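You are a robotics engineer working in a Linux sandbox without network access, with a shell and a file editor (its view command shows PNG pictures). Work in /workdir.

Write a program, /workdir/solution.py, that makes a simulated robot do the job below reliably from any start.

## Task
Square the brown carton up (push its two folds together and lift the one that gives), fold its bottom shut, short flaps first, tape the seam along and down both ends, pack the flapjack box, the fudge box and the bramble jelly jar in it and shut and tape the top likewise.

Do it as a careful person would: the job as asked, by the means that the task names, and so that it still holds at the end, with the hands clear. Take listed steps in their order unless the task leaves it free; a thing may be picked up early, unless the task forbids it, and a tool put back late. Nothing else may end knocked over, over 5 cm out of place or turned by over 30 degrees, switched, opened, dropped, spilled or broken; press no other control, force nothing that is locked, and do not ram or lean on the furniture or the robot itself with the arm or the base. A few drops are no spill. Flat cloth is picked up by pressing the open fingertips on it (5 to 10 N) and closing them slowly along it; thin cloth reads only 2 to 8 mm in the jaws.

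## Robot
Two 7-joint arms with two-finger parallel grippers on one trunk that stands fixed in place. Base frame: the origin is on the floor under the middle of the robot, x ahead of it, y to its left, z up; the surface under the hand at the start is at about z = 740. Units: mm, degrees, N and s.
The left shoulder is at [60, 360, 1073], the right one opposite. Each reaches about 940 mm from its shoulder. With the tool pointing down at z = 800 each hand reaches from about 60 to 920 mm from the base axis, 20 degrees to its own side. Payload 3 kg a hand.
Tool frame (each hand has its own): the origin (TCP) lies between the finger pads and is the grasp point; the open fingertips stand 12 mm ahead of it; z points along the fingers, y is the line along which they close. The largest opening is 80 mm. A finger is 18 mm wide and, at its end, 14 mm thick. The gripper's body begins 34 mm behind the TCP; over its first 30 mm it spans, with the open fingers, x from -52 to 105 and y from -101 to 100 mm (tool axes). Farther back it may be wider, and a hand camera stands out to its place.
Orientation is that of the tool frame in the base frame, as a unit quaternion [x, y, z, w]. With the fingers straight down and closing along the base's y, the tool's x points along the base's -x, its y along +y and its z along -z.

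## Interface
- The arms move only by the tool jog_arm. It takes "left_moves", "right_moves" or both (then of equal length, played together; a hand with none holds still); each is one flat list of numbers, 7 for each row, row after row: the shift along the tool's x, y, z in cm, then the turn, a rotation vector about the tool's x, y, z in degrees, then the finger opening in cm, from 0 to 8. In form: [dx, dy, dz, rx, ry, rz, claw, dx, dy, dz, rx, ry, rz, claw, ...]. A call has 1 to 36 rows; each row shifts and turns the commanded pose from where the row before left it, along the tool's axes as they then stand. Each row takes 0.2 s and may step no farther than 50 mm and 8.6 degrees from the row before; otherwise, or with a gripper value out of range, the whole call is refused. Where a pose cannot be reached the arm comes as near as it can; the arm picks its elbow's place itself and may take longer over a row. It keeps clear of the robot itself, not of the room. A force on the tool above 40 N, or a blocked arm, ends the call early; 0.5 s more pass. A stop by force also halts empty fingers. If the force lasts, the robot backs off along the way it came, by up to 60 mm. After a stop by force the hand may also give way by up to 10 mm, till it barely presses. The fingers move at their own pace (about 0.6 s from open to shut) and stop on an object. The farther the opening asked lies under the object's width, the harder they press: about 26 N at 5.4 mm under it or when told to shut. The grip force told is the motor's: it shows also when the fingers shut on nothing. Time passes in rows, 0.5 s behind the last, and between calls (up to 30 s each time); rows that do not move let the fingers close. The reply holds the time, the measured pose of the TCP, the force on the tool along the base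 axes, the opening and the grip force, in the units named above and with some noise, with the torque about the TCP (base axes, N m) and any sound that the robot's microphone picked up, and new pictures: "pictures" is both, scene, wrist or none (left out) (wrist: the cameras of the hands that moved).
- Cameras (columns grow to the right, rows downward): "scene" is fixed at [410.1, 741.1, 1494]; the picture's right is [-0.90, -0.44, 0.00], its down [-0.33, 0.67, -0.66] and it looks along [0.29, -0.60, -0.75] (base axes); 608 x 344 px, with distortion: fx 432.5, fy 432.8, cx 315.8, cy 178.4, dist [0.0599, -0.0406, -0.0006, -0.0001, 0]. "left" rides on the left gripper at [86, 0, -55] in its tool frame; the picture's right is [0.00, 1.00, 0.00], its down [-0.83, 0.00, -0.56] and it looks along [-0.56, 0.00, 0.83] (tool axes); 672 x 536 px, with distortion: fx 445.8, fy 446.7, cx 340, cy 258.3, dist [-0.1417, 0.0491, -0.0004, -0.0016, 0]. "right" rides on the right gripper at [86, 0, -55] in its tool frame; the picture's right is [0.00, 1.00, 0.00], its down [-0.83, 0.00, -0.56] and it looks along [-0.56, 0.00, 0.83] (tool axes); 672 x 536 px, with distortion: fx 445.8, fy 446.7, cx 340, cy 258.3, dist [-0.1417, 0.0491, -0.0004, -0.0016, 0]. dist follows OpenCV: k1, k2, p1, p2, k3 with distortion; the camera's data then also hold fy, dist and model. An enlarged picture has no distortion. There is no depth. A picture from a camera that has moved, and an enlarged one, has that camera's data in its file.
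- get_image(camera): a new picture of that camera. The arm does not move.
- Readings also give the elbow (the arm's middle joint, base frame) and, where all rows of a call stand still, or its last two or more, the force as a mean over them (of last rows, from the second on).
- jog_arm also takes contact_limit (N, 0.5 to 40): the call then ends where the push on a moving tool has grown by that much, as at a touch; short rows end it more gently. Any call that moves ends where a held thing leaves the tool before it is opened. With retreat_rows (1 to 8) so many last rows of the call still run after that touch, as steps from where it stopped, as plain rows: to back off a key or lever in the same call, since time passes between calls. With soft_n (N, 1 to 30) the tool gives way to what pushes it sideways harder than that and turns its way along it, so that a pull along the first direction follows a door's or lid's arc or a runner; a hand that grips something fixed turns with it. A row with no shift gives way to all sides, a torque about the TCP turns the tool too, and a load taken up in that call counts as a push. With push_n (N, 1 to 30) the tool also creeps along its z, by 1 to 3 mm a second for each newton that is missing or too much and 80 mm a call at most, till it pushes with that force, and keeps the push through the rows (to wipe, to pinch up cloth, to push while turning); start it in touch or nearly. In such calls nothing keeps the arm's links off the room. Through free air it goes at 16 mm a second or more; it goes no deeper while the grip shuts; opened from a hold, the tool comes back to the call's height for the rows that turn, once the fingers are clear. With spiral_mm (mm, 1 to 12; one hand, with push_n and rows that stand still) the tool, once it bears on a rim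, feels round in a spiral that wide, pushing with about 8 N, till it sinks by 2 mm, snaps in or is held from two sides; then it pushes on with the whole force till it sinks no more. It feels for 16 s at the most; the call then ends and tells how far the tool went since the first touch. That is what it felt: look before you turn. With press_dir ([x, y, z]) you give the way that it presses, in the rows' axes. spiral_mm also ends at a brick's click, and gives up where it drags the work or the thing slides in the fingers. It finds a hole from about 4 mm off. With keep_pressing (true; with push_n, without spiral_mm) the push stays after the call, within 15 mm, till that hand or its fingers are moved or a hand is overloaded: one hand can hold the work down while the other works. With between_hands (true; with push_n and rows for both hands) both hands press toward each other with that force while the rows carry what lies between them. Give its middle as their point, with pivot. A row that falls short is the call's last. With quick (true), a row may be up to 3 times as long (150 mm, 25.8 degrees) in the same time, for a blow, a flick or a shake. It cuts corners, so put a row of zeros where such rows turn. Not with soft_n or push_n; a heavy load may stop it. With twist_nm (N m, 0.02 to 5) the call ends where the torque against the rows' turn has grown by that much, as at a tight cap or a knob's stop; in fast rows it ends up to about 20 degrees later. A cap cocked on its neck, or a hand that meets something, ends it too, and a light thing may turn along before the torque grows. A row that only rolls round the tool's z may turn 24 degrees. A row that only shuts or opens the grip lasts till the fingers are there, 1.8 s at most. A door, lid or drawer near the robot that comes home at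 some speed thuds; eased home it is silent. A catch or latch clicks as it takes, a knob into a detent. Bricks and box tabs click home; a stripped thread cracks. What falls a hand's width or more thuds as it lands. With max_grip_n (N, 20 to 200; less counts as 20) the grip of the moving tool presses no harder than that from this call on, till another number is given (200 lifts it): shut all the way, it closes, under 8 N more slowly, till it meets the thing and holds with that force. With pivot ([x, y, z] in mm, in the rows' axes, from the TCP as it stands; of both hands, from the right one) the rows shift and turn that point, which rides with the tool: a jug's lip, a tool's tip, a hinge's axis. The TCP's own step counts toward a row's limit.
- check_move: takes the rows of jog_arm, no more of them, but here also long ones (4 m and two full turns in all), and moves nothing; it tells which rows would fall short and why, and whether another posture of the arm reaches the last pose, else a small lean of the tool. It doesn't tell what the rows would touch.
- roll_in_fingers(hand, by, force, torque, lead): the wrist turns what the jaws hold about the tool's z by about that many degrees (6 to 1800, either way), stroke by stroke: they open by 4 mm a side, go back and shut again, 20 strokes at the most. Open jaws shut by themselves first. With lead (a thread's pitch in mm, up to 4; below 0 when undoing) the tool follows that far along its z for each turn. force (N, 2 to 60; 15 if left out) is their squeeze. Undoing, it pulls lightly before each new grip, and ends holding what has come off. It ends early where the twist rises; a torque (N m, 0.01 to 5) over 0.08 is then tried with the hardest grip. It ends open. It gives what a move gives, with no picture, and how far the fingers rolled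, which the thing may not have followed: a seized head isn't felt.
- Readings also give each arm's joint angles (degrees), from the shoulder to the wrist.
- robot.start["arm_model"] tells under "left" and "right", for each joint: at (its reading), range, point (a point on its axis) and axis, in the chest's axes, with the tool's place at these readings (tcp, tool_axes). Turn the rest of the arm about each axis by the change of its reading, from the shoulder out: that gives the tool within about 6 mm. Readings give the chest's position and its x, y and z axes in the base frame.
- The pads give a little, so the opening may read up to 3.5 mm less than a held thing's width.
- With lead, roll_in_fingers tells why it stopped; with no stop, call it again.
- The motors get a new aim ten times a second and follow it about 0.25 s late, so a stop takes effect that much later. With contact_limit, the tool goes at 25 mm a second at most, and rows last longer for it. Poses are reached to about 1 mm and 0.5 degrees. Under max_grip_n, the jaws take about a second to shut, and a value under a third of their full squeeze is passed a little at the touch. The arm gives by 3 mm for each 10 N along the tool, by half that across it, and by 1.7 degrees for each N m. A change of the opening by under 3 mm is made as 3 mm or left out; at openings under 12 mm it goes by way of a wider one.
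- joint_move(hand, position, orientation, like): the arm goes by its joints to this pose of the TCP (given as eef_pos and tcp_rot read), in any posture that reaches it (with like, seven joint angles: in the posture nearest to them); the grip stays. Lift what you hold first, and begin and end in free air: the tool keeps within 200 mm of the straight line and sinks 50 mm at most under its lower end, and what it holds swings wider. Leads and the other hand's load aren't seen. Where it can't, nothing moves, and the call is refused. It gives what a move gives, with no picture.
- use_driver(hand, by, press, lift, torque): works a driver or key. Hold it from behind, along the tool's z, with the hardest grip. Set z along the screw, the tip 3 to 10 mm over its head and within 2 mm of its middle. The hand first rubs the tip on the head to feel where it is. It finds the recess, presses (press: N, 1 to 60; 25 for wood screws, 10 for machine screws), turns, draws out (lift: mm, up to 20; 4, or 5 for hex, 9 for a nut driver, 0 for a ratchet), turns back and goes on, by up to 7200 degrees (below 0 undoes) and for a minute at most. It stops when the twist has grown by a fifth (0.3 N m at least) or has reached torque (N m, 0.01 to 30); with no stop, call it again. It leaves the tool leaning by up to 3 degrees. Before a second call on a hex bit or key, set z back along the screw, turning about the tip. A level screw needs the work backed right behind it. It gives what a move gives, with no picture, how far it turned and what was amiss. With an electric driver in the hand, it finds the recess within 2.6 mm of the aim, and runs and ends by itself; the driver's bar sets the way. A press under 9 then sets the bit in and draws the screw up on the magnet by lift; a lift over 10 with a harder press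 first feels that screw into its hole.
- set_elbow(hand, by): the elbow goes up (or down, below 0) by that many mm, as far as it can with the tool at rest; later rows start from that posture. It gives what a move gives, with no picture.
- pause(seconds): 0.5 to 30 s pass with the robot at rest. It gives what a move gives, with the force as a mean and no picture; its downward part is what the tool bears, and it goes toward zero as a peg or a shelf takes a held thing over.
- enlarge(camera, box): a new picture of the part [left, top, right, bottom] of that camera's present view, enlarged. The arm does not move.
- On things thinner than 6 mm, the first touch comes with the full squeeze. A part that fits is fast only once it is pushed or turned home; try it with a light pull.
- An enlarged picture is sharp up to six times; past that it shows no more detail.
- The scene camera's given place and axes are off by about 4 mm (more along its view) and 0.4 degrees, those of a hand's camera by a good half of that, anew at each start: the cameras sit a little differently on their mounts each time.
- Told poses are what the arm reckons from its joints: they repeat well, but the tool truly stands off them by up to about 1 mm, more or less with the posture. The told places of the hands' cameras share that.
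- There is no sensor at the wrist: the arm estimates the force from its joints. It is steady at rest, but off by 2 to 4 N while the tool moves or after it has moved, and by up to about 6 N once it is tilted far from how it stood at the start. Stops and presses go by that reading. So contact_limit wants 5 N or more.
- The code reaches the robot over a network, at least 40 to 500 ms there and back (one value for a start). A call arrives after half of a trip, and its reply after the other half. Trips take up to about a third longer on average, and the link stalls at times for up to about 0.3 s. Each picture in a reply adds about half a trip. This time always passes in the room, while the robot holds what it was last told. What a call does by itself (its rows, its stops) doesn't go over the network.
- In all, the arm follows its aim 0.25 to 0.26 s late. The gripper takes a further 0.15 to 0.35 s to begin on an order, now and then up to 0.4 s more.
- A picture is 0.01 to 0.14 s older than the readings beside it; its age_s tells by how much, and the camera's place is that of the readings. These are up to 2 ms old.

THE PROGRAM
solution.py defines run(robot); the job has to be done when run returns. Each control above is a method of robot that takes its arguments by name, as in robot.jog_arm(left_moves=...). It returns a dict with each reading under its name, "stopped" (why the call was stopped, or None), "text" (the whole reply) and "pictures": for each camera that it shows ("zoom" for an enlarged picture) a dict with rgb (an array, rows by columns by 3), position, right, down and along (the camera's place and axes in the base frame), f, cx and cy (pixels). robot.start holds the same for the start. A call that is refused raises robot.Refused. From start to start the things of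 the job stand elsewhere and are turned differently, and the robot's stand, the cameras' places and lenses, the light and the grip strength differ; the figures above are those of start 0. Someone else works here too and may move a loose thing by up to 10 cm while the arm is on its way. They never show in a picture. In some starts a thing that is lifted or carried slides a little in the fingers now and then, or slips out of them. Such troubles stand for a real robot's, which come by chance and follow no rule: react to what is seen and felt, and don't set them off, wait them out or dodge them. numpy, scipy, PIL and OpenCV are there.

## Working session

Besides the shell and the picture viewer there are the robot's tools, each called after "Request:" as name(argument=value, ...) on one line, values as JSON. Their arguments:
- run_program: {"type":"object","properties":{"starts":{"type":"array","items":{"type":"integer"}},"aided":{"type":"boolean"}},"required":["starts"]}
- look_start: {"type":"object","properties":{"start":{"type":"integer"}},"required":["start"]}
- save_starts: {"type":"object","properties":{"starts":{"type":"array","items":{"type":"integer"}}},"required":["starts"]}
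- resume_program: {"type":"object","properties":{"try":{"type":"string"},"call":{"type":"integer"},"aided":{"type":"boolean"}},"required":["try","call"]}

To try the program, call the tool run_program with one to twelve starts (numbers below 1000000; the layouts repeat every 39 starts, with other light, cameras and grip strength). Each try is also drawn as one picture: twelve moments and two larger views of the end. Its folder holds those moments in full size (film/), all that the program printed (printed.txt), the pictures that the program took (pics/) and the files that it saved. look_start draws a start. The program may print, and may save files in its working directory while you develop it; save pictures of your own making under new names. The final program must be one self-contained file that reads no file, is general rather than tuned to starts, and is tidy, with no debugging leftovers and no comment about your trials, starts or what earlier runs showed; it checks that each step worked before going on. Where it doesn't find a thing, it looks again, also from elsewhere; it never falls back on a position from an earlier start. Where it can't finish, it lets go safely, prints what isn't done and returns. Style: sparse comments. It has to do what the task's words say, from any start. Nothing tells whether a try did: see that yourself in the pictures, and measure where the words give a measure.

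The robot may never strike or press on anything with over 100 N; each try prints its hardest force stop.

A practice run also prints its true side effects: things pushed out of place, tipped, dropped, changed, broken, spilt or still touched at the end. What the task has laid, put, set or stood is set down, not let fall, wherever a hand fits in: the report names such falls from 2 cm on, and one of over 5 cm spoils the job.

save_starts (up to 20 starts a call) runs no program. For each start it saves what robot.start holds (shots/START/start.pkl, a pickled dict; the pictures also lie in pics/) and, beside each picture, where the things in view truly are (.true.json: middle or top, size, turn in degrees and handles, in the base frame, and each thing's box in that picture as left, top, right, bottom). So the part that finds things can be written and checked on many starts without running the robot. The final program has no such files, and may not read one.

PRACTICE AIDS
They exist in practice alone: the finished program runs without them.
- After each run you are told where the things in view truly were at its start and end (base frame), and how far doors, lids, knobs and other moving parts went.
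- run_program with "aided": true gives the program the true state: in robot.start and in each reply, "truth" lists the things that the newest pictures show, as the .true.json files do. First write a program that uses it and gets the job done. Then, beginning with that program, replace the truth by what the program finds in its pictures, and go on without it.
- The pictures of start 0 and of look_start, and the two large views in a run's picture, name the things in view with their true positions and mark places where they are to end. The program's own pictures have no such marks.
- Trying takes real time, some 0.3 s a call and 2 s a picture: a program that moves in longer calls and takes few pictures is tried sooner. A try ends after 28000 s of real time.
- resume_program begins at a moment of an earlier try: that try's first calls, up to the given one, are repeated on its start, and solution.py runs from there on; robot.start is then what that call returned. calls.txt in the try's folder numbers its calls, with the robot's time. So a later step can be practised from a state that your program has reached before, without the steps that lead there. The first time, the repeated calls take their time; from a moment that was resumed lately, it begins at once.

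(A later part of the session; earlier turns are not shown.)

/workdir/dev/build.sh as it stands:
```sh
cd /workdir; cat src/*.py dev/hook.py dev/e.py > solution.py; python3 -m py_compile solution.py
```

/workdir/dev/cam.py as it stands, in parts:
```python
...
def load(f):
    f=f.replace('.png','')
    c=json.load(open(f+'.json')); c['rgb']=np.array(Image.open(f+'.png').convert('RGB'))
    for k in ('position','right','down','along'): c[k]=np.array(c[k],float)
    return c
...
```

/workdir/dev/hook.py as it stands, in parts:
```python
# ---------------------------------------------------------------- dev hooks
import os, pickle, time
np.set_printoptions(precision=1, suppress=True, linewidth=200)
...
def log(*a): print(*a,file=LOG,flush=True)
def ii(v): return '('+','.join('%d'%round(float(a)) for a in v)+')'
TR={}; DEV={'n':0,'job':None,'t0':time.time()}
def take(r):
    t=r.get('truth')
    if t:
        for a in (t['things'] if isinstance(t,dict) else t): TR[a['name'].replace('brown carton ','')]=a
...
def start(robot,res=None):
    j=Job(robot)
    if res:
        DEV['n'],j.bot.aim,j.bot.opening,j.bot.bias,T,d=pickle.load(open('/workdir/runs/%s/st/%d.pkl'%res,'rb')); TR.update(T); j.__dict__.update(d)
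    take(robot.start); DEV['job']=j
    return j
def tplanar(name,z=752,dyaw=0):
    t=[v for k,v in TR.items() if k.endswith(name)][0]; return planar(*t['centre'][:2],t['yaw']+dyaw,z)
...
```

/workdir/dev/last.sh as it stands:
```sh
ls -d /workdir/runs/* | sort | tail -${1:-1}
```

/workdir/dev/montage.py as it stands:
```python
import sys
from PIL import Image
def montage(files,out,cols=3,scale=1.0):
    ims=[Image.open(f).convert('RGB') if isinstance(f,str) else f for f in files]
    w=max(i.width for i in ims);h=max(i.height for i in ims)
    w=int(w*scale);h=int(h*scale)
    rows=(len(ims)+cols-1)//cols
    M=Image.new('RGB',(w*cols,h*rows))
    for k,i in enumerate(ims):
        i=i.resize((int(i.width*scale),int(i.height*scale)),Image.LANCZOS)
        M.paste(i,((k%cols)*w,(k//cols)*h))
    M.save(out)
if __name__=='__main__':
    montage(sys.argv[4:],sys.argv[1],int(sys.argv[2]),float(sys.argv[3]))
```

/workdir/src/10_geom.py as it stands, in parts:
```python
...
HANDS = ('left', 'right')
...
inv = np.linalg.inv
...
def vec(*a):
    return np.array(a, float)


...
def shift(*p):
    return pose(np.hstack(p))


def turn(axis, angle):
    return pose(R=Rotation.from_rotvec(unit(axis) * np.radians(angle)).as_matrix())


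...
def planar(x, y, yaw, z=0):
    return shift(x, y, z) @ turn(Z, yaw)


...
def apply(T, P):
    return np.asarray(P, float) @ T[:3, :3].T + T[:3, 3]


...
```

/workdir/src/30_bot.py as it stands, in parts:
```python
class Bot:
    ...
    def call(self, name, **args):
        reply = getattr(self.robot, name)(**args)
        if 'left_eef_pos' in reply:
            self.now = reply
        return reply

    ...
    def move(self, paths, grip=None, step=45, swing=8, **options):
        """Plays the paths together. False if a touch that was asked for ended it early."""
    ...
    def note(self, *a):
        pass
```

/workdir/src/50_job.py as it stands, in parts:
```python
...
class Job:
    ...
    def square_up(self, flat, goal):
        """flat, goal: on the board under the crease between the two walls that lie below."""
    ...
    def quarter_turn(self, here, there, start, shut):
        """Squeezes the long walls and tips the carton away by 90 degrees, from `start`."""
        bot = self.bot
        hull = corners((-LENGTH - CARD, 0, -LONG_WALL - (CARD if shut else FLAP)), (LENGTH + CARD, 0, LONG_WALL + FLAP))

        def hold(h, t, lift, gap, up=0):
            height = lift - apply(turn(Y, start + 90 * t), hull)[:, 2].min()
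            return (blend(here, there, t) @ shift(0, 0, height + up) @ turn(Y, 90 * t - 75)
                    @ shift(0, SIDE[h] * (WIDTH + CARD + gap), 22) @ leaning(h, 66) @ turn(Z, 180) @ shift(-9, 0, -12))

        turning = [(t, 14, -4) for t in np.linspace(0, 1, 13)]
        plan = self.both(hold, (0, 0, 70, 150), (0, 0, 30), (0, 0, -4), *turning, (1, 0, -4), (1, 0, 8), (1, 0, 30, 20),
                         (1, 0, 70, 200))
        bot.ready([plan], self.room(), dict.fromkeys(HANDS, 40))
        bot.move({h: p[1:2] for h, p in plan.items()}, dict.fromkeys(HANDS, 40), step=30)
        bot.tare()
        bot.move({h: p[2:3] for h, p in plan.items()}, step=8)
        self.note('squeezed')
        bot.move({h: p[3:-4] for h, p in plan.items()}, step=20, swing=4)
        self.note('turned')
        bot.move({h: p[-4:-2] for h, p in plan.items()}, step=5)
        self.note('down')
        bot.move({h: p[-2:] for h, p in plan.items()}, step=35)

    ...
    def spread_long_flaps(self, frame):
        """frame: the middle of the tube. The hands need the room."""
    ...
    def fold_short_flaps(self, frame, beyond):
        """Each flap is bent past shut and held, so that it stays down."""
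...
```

View /workdir/tmp/m.png

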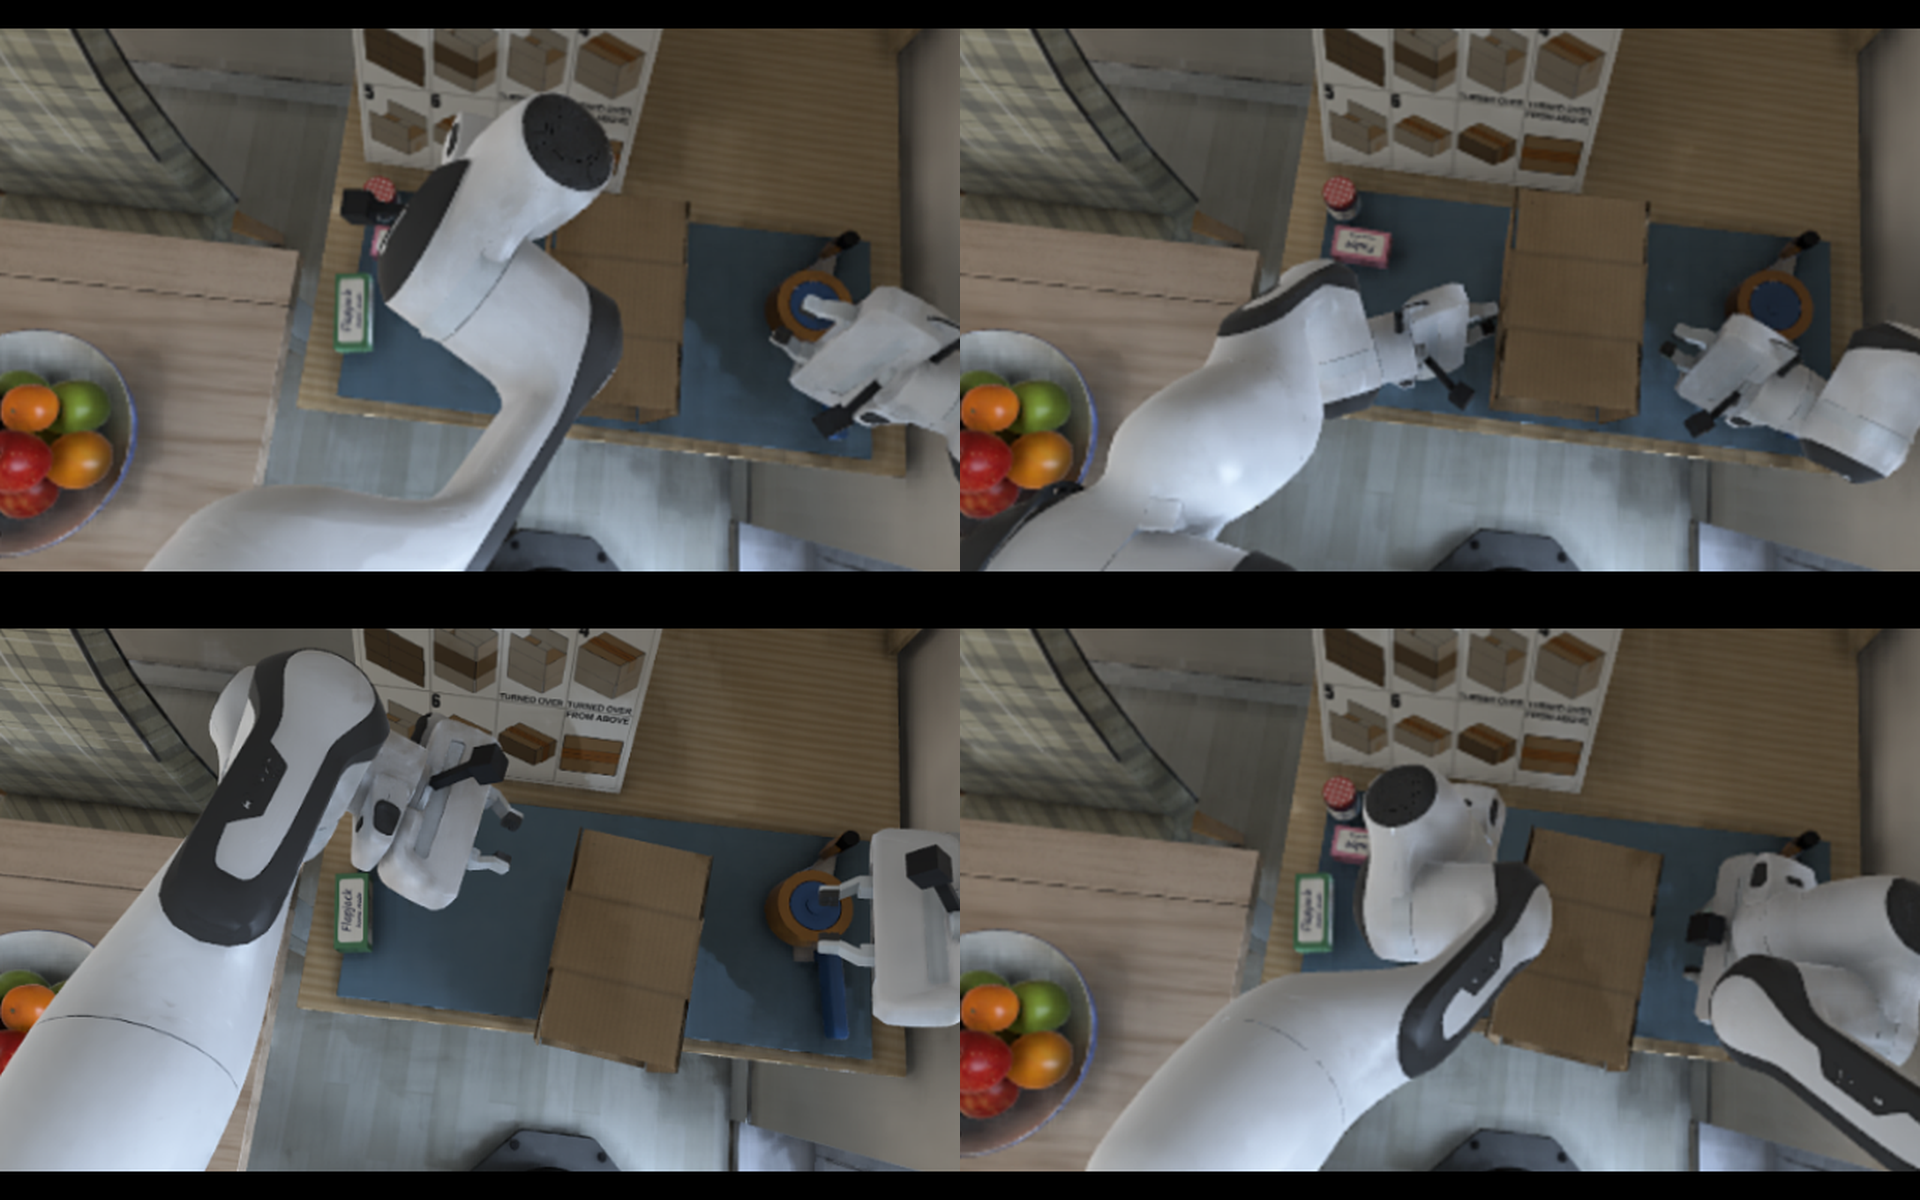

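```bash
cd /workdir; cat > dev/e.py <<'EOF'
def experiment(robot):
    j=start(robot,('019_start4',14)); b=j.bot
    j.note('start')
    c=(b.aim['left'][:3,3]+b.aim['right'][:3,3])/2
    log(apply(inv(j.board),b.aim['left'][:3,3]),apply(inv(j.board),b.aim['right'][:3,3]))
    mid=j.board@shift(-26,0,118.5)
    A={h:b.aim[h].copy() for h in HANDS}
    def at(up,a): return {h:[shift(0,0,up)@mid@turn(Y,a)@inv(mid)@A[h]] for h in HANDS}
    for up,a in ((15,0),(40,0),(70,0),(70,10),(70,20),(70,35),(70,50)):
        b.move(at(up,a),step=15,swing=4); j.note('%d %d'%(up,a))
        log('    ',{k:(ii(apply(inv(j.board),v['centre']))) for k,v in TR.items() if 'flap' in k and 'front' in k})
    b.call('get_image',camera='scene')
EOF
sh dev/build.sh
```

```text
(no output)
```

Request:
resume_program(try="019_start4", call=14, aided=true)

```text
start 4: the program ran to its end; ended at 63 s after 8 calls; force stops 0; side effects: treat box back top is still touched; treat box front top is still touched; picture: runs/020_start4/film.png
truly, at the start (base frame, mm): brown carton middle [623.0, 123.0, 754.0], turned -90.0 degrees; flapjack box middle [581.0, 412.0, 772.0], turned 8.0 degrees; brown carton inside top [579.0, 123.0, 835.0], turned -90.0 degrees; fudge box middle [694.0, 354.0, 770.0], turned 87.0 degrees; bramble jelly jar middle [764.0, 394.0, 783.0], turned -103.0 degrees; brown carton back bottom flap middle [531.0, -37.0, 763.0], turned to 0.0 degrees (shut 90.0, open 0.0); brown carton back wall middle [623.0, -37.0, 763.0], turned to 178.0 degrees (shut 90.0, open 0.0); brown carton front bottom flap middle [532.0, 123.0, 754.0], turned to 0.0 degrees (shut 90.0, open 0.0); packing board middle [623.0, 23.0, 746.0], turned -90.0 degrees; brown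 carton left bottom flap middle [536.0, 158.0, 760.0], turned to 0.0 degrees (shut 90.0, open 0.0); brown carton left wall middle [624.0, 158.0, 760.0], turned to 2.0 degrees (shut 90.0, open 0.0); brown carton back top flap middle [714.0, -38.0, 763.0], turned to 0.0 degrees (shut 90.0, open 0.0); mandarin middle [389.0, 778.0, 878.0], turned 160.0 degrees; apple middle [398.0, 754.0, 827.0], turned -160.0 degrees; orange middle [331.0, 728.0, 832.0], turned -86.0 degrees; brown carton front top flap middle [715.0, 122.0, 754.0], turned to 0.0 degrees (shut 90.0, open 0.0)
truly, at the end (base frame, mm): brown carton middle [438.0, 104.0, 869.0], turned -14.0 degrees; flapjack box middle [581.0, 412.0, 772.0], turned 8.0 degrees; fudge box middle [694.0, 354.0, 770.0], turned 87.0 degrees; bramble jelly jar middle [764.0, 394.0, 783.0], turned -103.0 degrees; brown carton front top flap middle [527.0, 101.0, 887.0], turned to 2.6 degrees (shut 90.0, open 0.0); brown carton back top flap middle [526.0, -59.0, 887.0], turned to 2.5 degrees (shut 90.0, open 0.0); brown carton left top flap middle [501.0, 27.0, 1001.0], turned to 0.1 degrees (shut 90.0, open 0.0); brown carton back wall middle [436.0, -60.0, 870.0], turned to 92.6 degrees (shut 90.0, open 0.0); brown carton left wall middle [415.0, 27.0, 984.0], turned to 87.4 degrees (shut 90.0, open 0.0); brown carton right top flap middle [545.0, 16.0, 772.0], turned to 1.2 degrees (shut 90.0, open 0.0); packing board middle [623.0, 23.0, 746.0], turned -90.0 degrees; brown carton front bottom flap middle [348.0, 105.0, 852.0], turned to 0.0 degrees (shut 90.0, open 0.0); brown carton back bottom flap middle [346.0, -59.0, 852.0], turned to 0.0 degrees (shut 90.0, open 0.0); brown carton left bottom flap middle [329.0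, 28.0, 968.0], turned to 0.1 degrees (shut 90.0, open 0.0); blue tape gun middle [625.0, -280.0, 781.0], turned 5.0 degrees; brown carton right bottom flap middle [373.0, 18.0, 739.0], turned to 0.4 degrees (shut 90.0, open 0.0)
truly, parts that move: brown carton back bottom flap turns from 90 (shut) to 0 (open) degrees: 0 at the start, 0 to 0 on the way, 0 at the end; brown carton back wall turns from 90 (shut) to 0 (open) degrees: 178 at the start, 45.4 to 178 on the way, 92.6 at the end; brown carton front bottom flap turns from 90 (shut) to 0 (open) degrees: 0 at the start, 0 to 0 on the way, 0 at the end; brown carton left bottom flap turns from 90 (shut) to 0 (open) degrees: 0 at the start, 0 to 0.1 on the way, 0.1 at the end; brown carton left wall turns from 90 (shut) to 0 (open) degrees: 2 at the start, 2 to 134.6 on the way, 87.4 at the end; brown carton back top flap turns from 90 (shut) to 0 (open) degrees: 0 at the start, 0 to 2.5 on the way, 2.5 at the end; brown carton front top flap turns from 90 (shut) to 0 (open) degrees: 0 at the start, 0 to 2.6 on the way, 2.6 at the end; brown carton left top flap turns from 90 (shut) to 0 (open) degrees: 0 at the start, 0 to 0.1 on the way, 0.1 at the end
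```

```bash
cd /workdir; D=$(sh dev/last.sh); echo $D; cat $D/log.txt
```

```text
/workdir/runs/020_start4
14 55s start l e(1,4,-1) F(1,8,0) r e(1,-4,0) F(3,-6,0) | br(-28,83,119) ba(-23,-81,119) 90.0 90 lw=90
[-48.   94.1 123.3] [-48.  -94.1 123.3]
15 56s 15 0 l e(1,4,-2) F(1,8,-2) r e(0,-4,-1) F(1,-5,-2) | br(-28,83,132) ba(-24,-81,132) 116.0 90 lw=90
     {'front bottom flap': '(-119,80,132)', 'front top flap': '(63,85,132)'}
16 57s 40 0 l e(1,4,-1) F(1,7,-1) r e(1,-4,-1) F(3,-7,-1) | br(-28,83,158) ba(-23,-81,157) 116.0 90 lw=90
     {'front bottom flap': '(-120,80,158)', 'front top flap': '(63,86,158)'}
17 58s 70 0 l e(2,4,-2) F(1,9,-2) r e(1,-4,-1) F(3,-8,-1) | br(-28,83,187) ba(-23,-81,187) 118.0 90 lw=90
     {'front bottom flap': '(-119,80,188)', 'front top flap': '(64,86,187)'}
18 59s 70 10 l e(1,4,-1) F(0,7,-2) r e(1,-4,-1) F(4,-6,-1) | br(-28,83,189) ba(-23,-80,187) 177.0 91 lw=90
     {'front bottom flap': '(-118,80,205)', 'front top flap': '(61,86,172)'}
19 60s 70 20 l e(1,4,0) F(1,7,-2) r e(0,-4,-1) F(2,-5,-1) | br(-28,83,190) ba(-23,-81,187) 179.0 91 lw=90
     {'front bottom flap': '(-113,80,222)', 'front top flap': '(58,86,158)'}
20 62s 70 35 l e(1,4,-1) F(0,6,-2) r e(1,-4,0) F(3,-4,-1) | br(-119,80,120) ba(-120,-84,120) -47.0 88 ftf=2 lw=88
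     {'front bottom flap': '(-211,80,117)', 'front top flap': '(-28,78,122)'}
21 63s 70 50 l e(1,1,0) F(-1,0,-1) r e(0,0,1) F(3,1,1) | br(-186,81,117) ba(-187,-83,118) -14.0 87 btf=2 ftf=3 lw=87
     {'front bottom flap': '(-275,82,100)', 'front top flap': '(-96,78,135)'}
  ! 22 get_image  {'taken': ''}
end call 22 real 126 s
```

```bash
cd /workdir; ls runs/020_start4/film; cat runs/020_start4/printed.txt | head; python3 dev/montage.py tmp/m.png 3 1 runs/020_start4/film/0[3-9]* runs/020_start4/film/1*
```

```text
00_0s.png
01_7s.png
02_18s.png
03_18s.png
04_25s.png
05_40s.png
06_48s.png
07_54s.png
08_59s.png
09_59s.png
10_63s.png
11_63s.png
```

View /workdir/tmp/m.png

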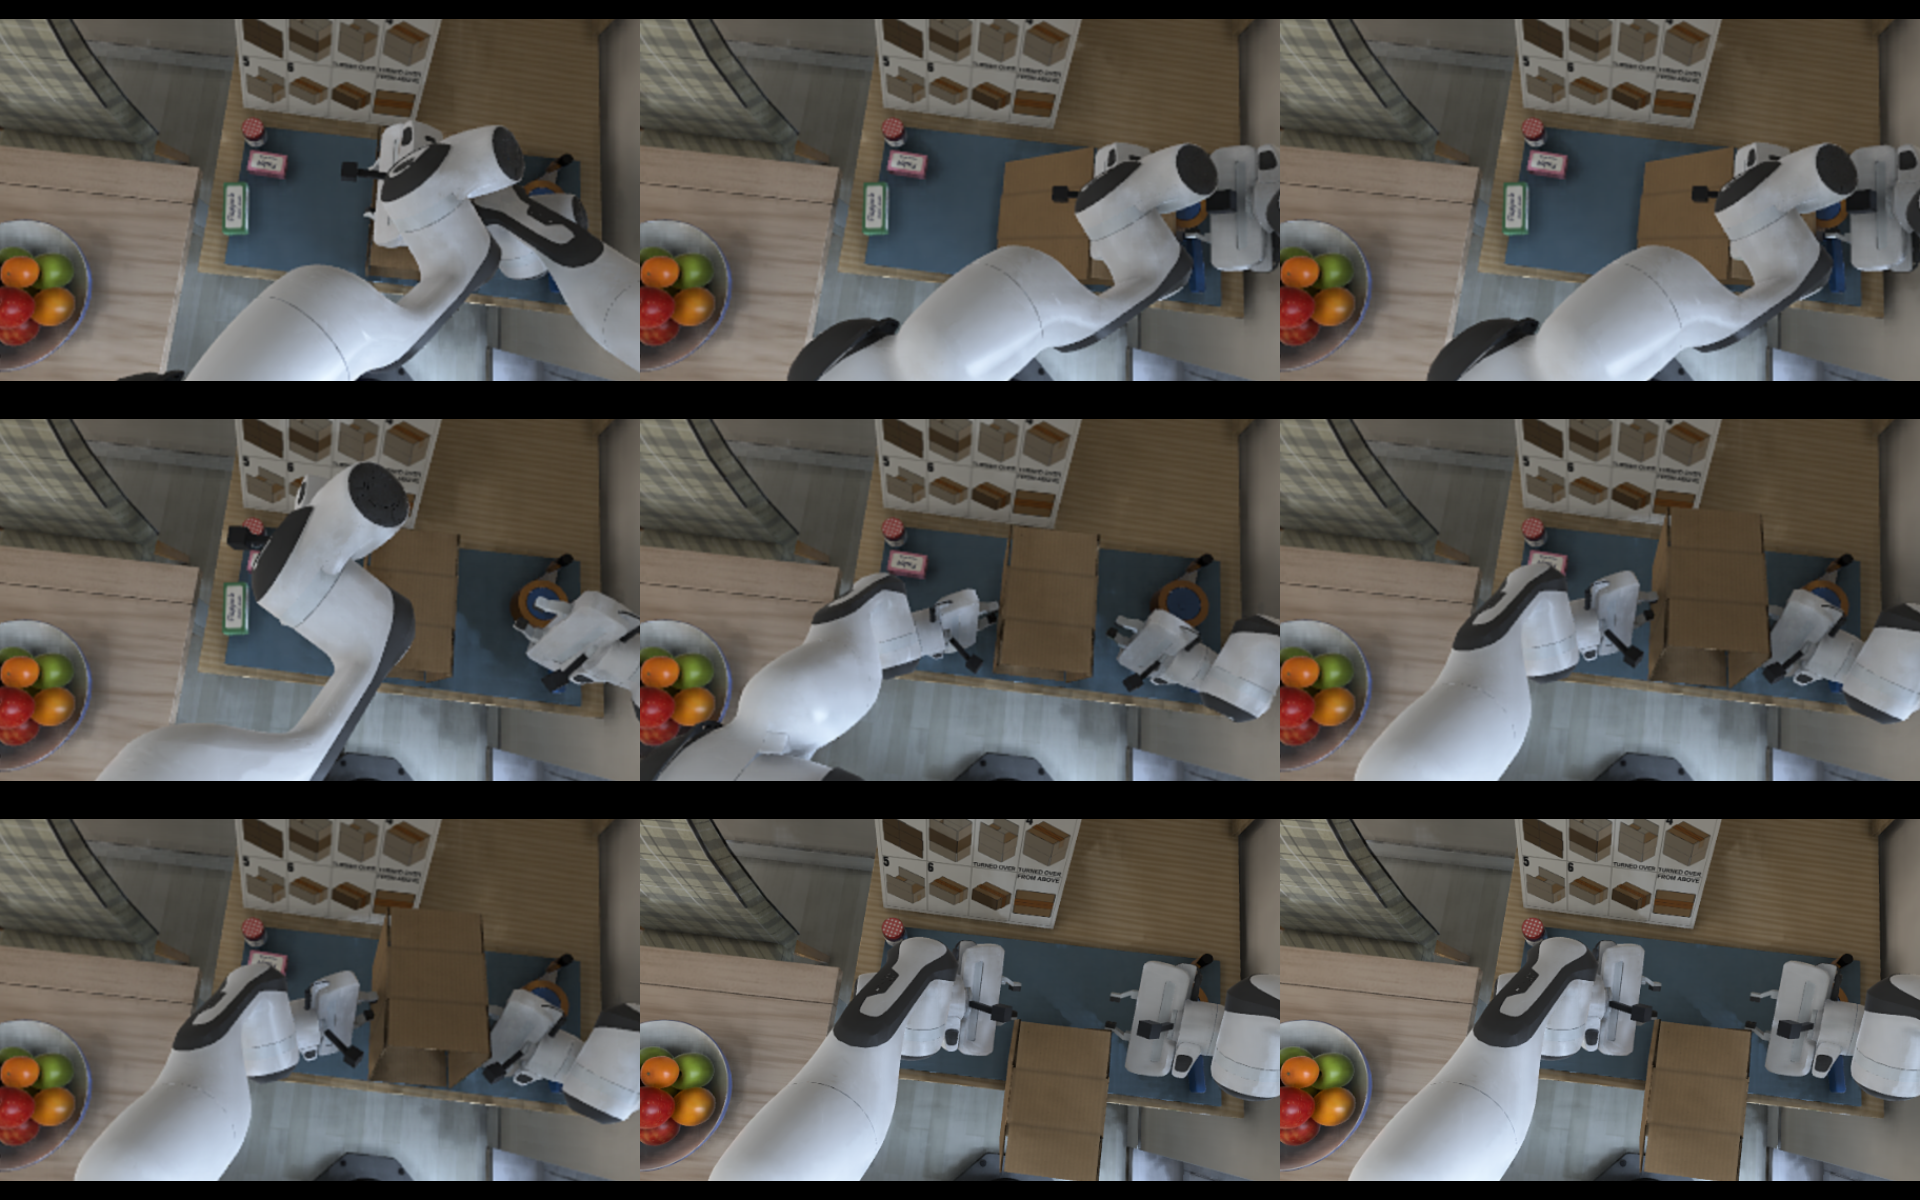

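```bash
cd /workdir; python3 - <<'EOF'
import re
s=open('src/50_job.py').read()
s=s.replace("""        bot.move({h: p[3:-4] for h, p in plan.items()}, step=20, swing=4)
        self.note('turned')
""","""        for a, b in ((3, 7), (7, 10), (10, 13), (13, -4)):
            bot.move({h: p[a:b] for h, p in plan.items()}, step=20, swing=4)
            self.note('turned')
""")
s=s.replace("turning = [(t, 14, -4) for t in np.linspace(0, 1, 13)]","turning = [(t, 8, -6) for t in np.linspace(0, 1, 13)]").replace("(0, 0, -4), *turning, (1, 0, -4)","(0, 0, -6), *turning, (1, 0, -6)")
open('src/50_job.py','w').write(s)
s=open('dev/hook.py').read()
s=s.replace("    take(robot.start); DEV['job']=j","""    else:
        import glob,json
        m=re.search(r'start(\\d+)',os.getcwd())
        if m:
            DEV['start']=int(m.group(1))
            for f in glob.glob('/workdir/shots/%d/pics/*.true.json'%(DEV['start']%39)): take({'truth':json.load(open(f))})
    take(robot.start); DEV['job']=j""").replace("import os, pickle, time","import os, pickle, time, re")
open('dev/hook.py','w').write(s)
EOF
cat > dev/e.py <<'EOF'
def experiment(robot):
    j=start(robot); b=j.bot
    j.board=tplanar('packing board',dyaw=90)
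    flat=tplanar('brown carton',dyaw=90)@shift(0,-115,0)
    goal=j.board@shift(-30,80,0)
    j.square_up(flat,goal)
    j.station=j.board@planar(-30,0,-8)
    here=goal@shift(0,-80,0)
    if not hasattr(robot,'gap'):
        here[:2,3]=(vec(*TR['brown carton']['centre'])+TR['back wall']['centre'])[:2]/2
    j.quarter_turn(here,j.station,90,False)
    j.note('standing')
    b.call('get_image',camera='scene')
    if not hasattr(robot,'gap') and TR['brown carton']['centre'][2]<752+125: return
    F=j.station@shift(0,0,130.5)
    j.spread_long_flaps(F)
    j.fold_short_flaps(F,133)
    j.note('done')
EOF
sh dev/build.sh; for n in 30 1 11 13 15 19; do echo == $n; python3 dev/dry.py $n | grep -v '^[0-9]' | cut -c1-150; done
```

```text
== 30
    ready 0 [0.54] [None, array([ 53.,  25., -36., 114.,  20.,  47., -85.])]
    ready 0 [0.31] [None, array([ 24.,   5., -17., 139., 113.,  68., -42.])]
    ready 0 [1.0] [array([  5.,  10.,  18., 109.,  17.,  59., -84.]), array([ 32.,   8.,  -5., 112.,  19.,  51., -65.])]
    ready 0 [0.69] [array([ 96., -45., -58., 153., -72.,  36., -13.]), None]
  ?? call 32 arm gap 24 bad 0
end call 44 real 4 s

== 1
    ready 0 [0.64] [None, array([ 52.,  22., -36., 118.,  18.,  45., -85.])]
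    ready 0 [0.31] [None, array([ 17.,   3., -11., 141., 111.,  69., -43.])]
    ready 0 [1.0] [array([  7.,   9.,  18., 109.,  17.,  58., -82.]), array([ 23.,   5.,   4., 116.,  19.,  51., -66.])]
    ready 0 [0.76] [array([ 97., -42., -56., 152., -70.,  34., -10.]), None]
  ?? call 44 arm gap 33 bad 15
end call 44 real 3 s

== 11
    ready 0 [0.8] [None, array([ 52.,  22., -37., 118.,  19.,  45., -86.])]
    ready 0 [0.31] [None, array([ 17.,   3., -13., 141., 110.,  70., -42.])]
    ready 0 [1.0] [array([  6.,  10.,  19., 109.,  17.,  58., -81.]), array([ 23.,   5.,   4., 116.,  19.,  51., -66.])]
    ready 0 [0.76] [array([100., -42., -58., 151., -71.,  35.,  -9.]), None]
end call 44 real 3 s

== 13
    ready 0 [0.64] [None, array([ 52.,  35., -37., 101.,  25.,  53., -86.])]
    ready 0 [0.31] [None, array([ 26.,  13., -16., 129., 115.,  67., -40.])]
    ready 0 [1.0] [array([  7.,  16.,  12., 100.,  16.,  62., -86.]), array([ 31.,  17.,  -3.,  99.,  19.,  55., -64.])]
    ready 0 [0.66] [None, None]
  ?? call 31 arm gap 23 bad 0
  ?? call 43 arm gap 31 bad 5
end call 43 real 4 s

== 15
    ready 0 [0.42] [None, array([ 58.,  27., -41., 114.,  24.,  48., -86.])]
    ready 0 [0.31] [None, array([ 28.,   5., -18., 139., 115.,  67., -43.])]
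    ready 0 [0.98] [array([  9.,   8.,  12., 110.,  18.,  59., -86.]), array([ 37.,   8.,  -8., 111.,  20.,  51., -64.])]
    ready 0 [0.69] [array([ 91., -45., -55., 155., -69.,  34., -15.]), None]
  ?? call 32 arm gap 24 bad 0
  ?? call 41 arm gap 21 bad 0
  ?? call 43 arm gap 22 bad 0
  ?? call 44 arm gap 32 bad 20
end call 44 real 4 s

== 19
    ready 0 [0.44] [None, array([ 58.,  28., -40., 112.,  24.,  48., -85.])]
    ready 0 [0.31] [None, array([ 28.,   6., -18., 137., 115.,  67., -42.])]
    ready 0 [0.95] [array([ 30.,   9., -10., 109.,  22.,  61., -89.]), array([ 36.,  10.,  -7., 109.,  20.,  52., -64.])]
    ready 0 [0.69] [array([ 94., -49., -58., 154., -72.,  37., -15.]), None]
  ?? call 32 arm gap 24 bad 0
end call 44 real 4 s
```

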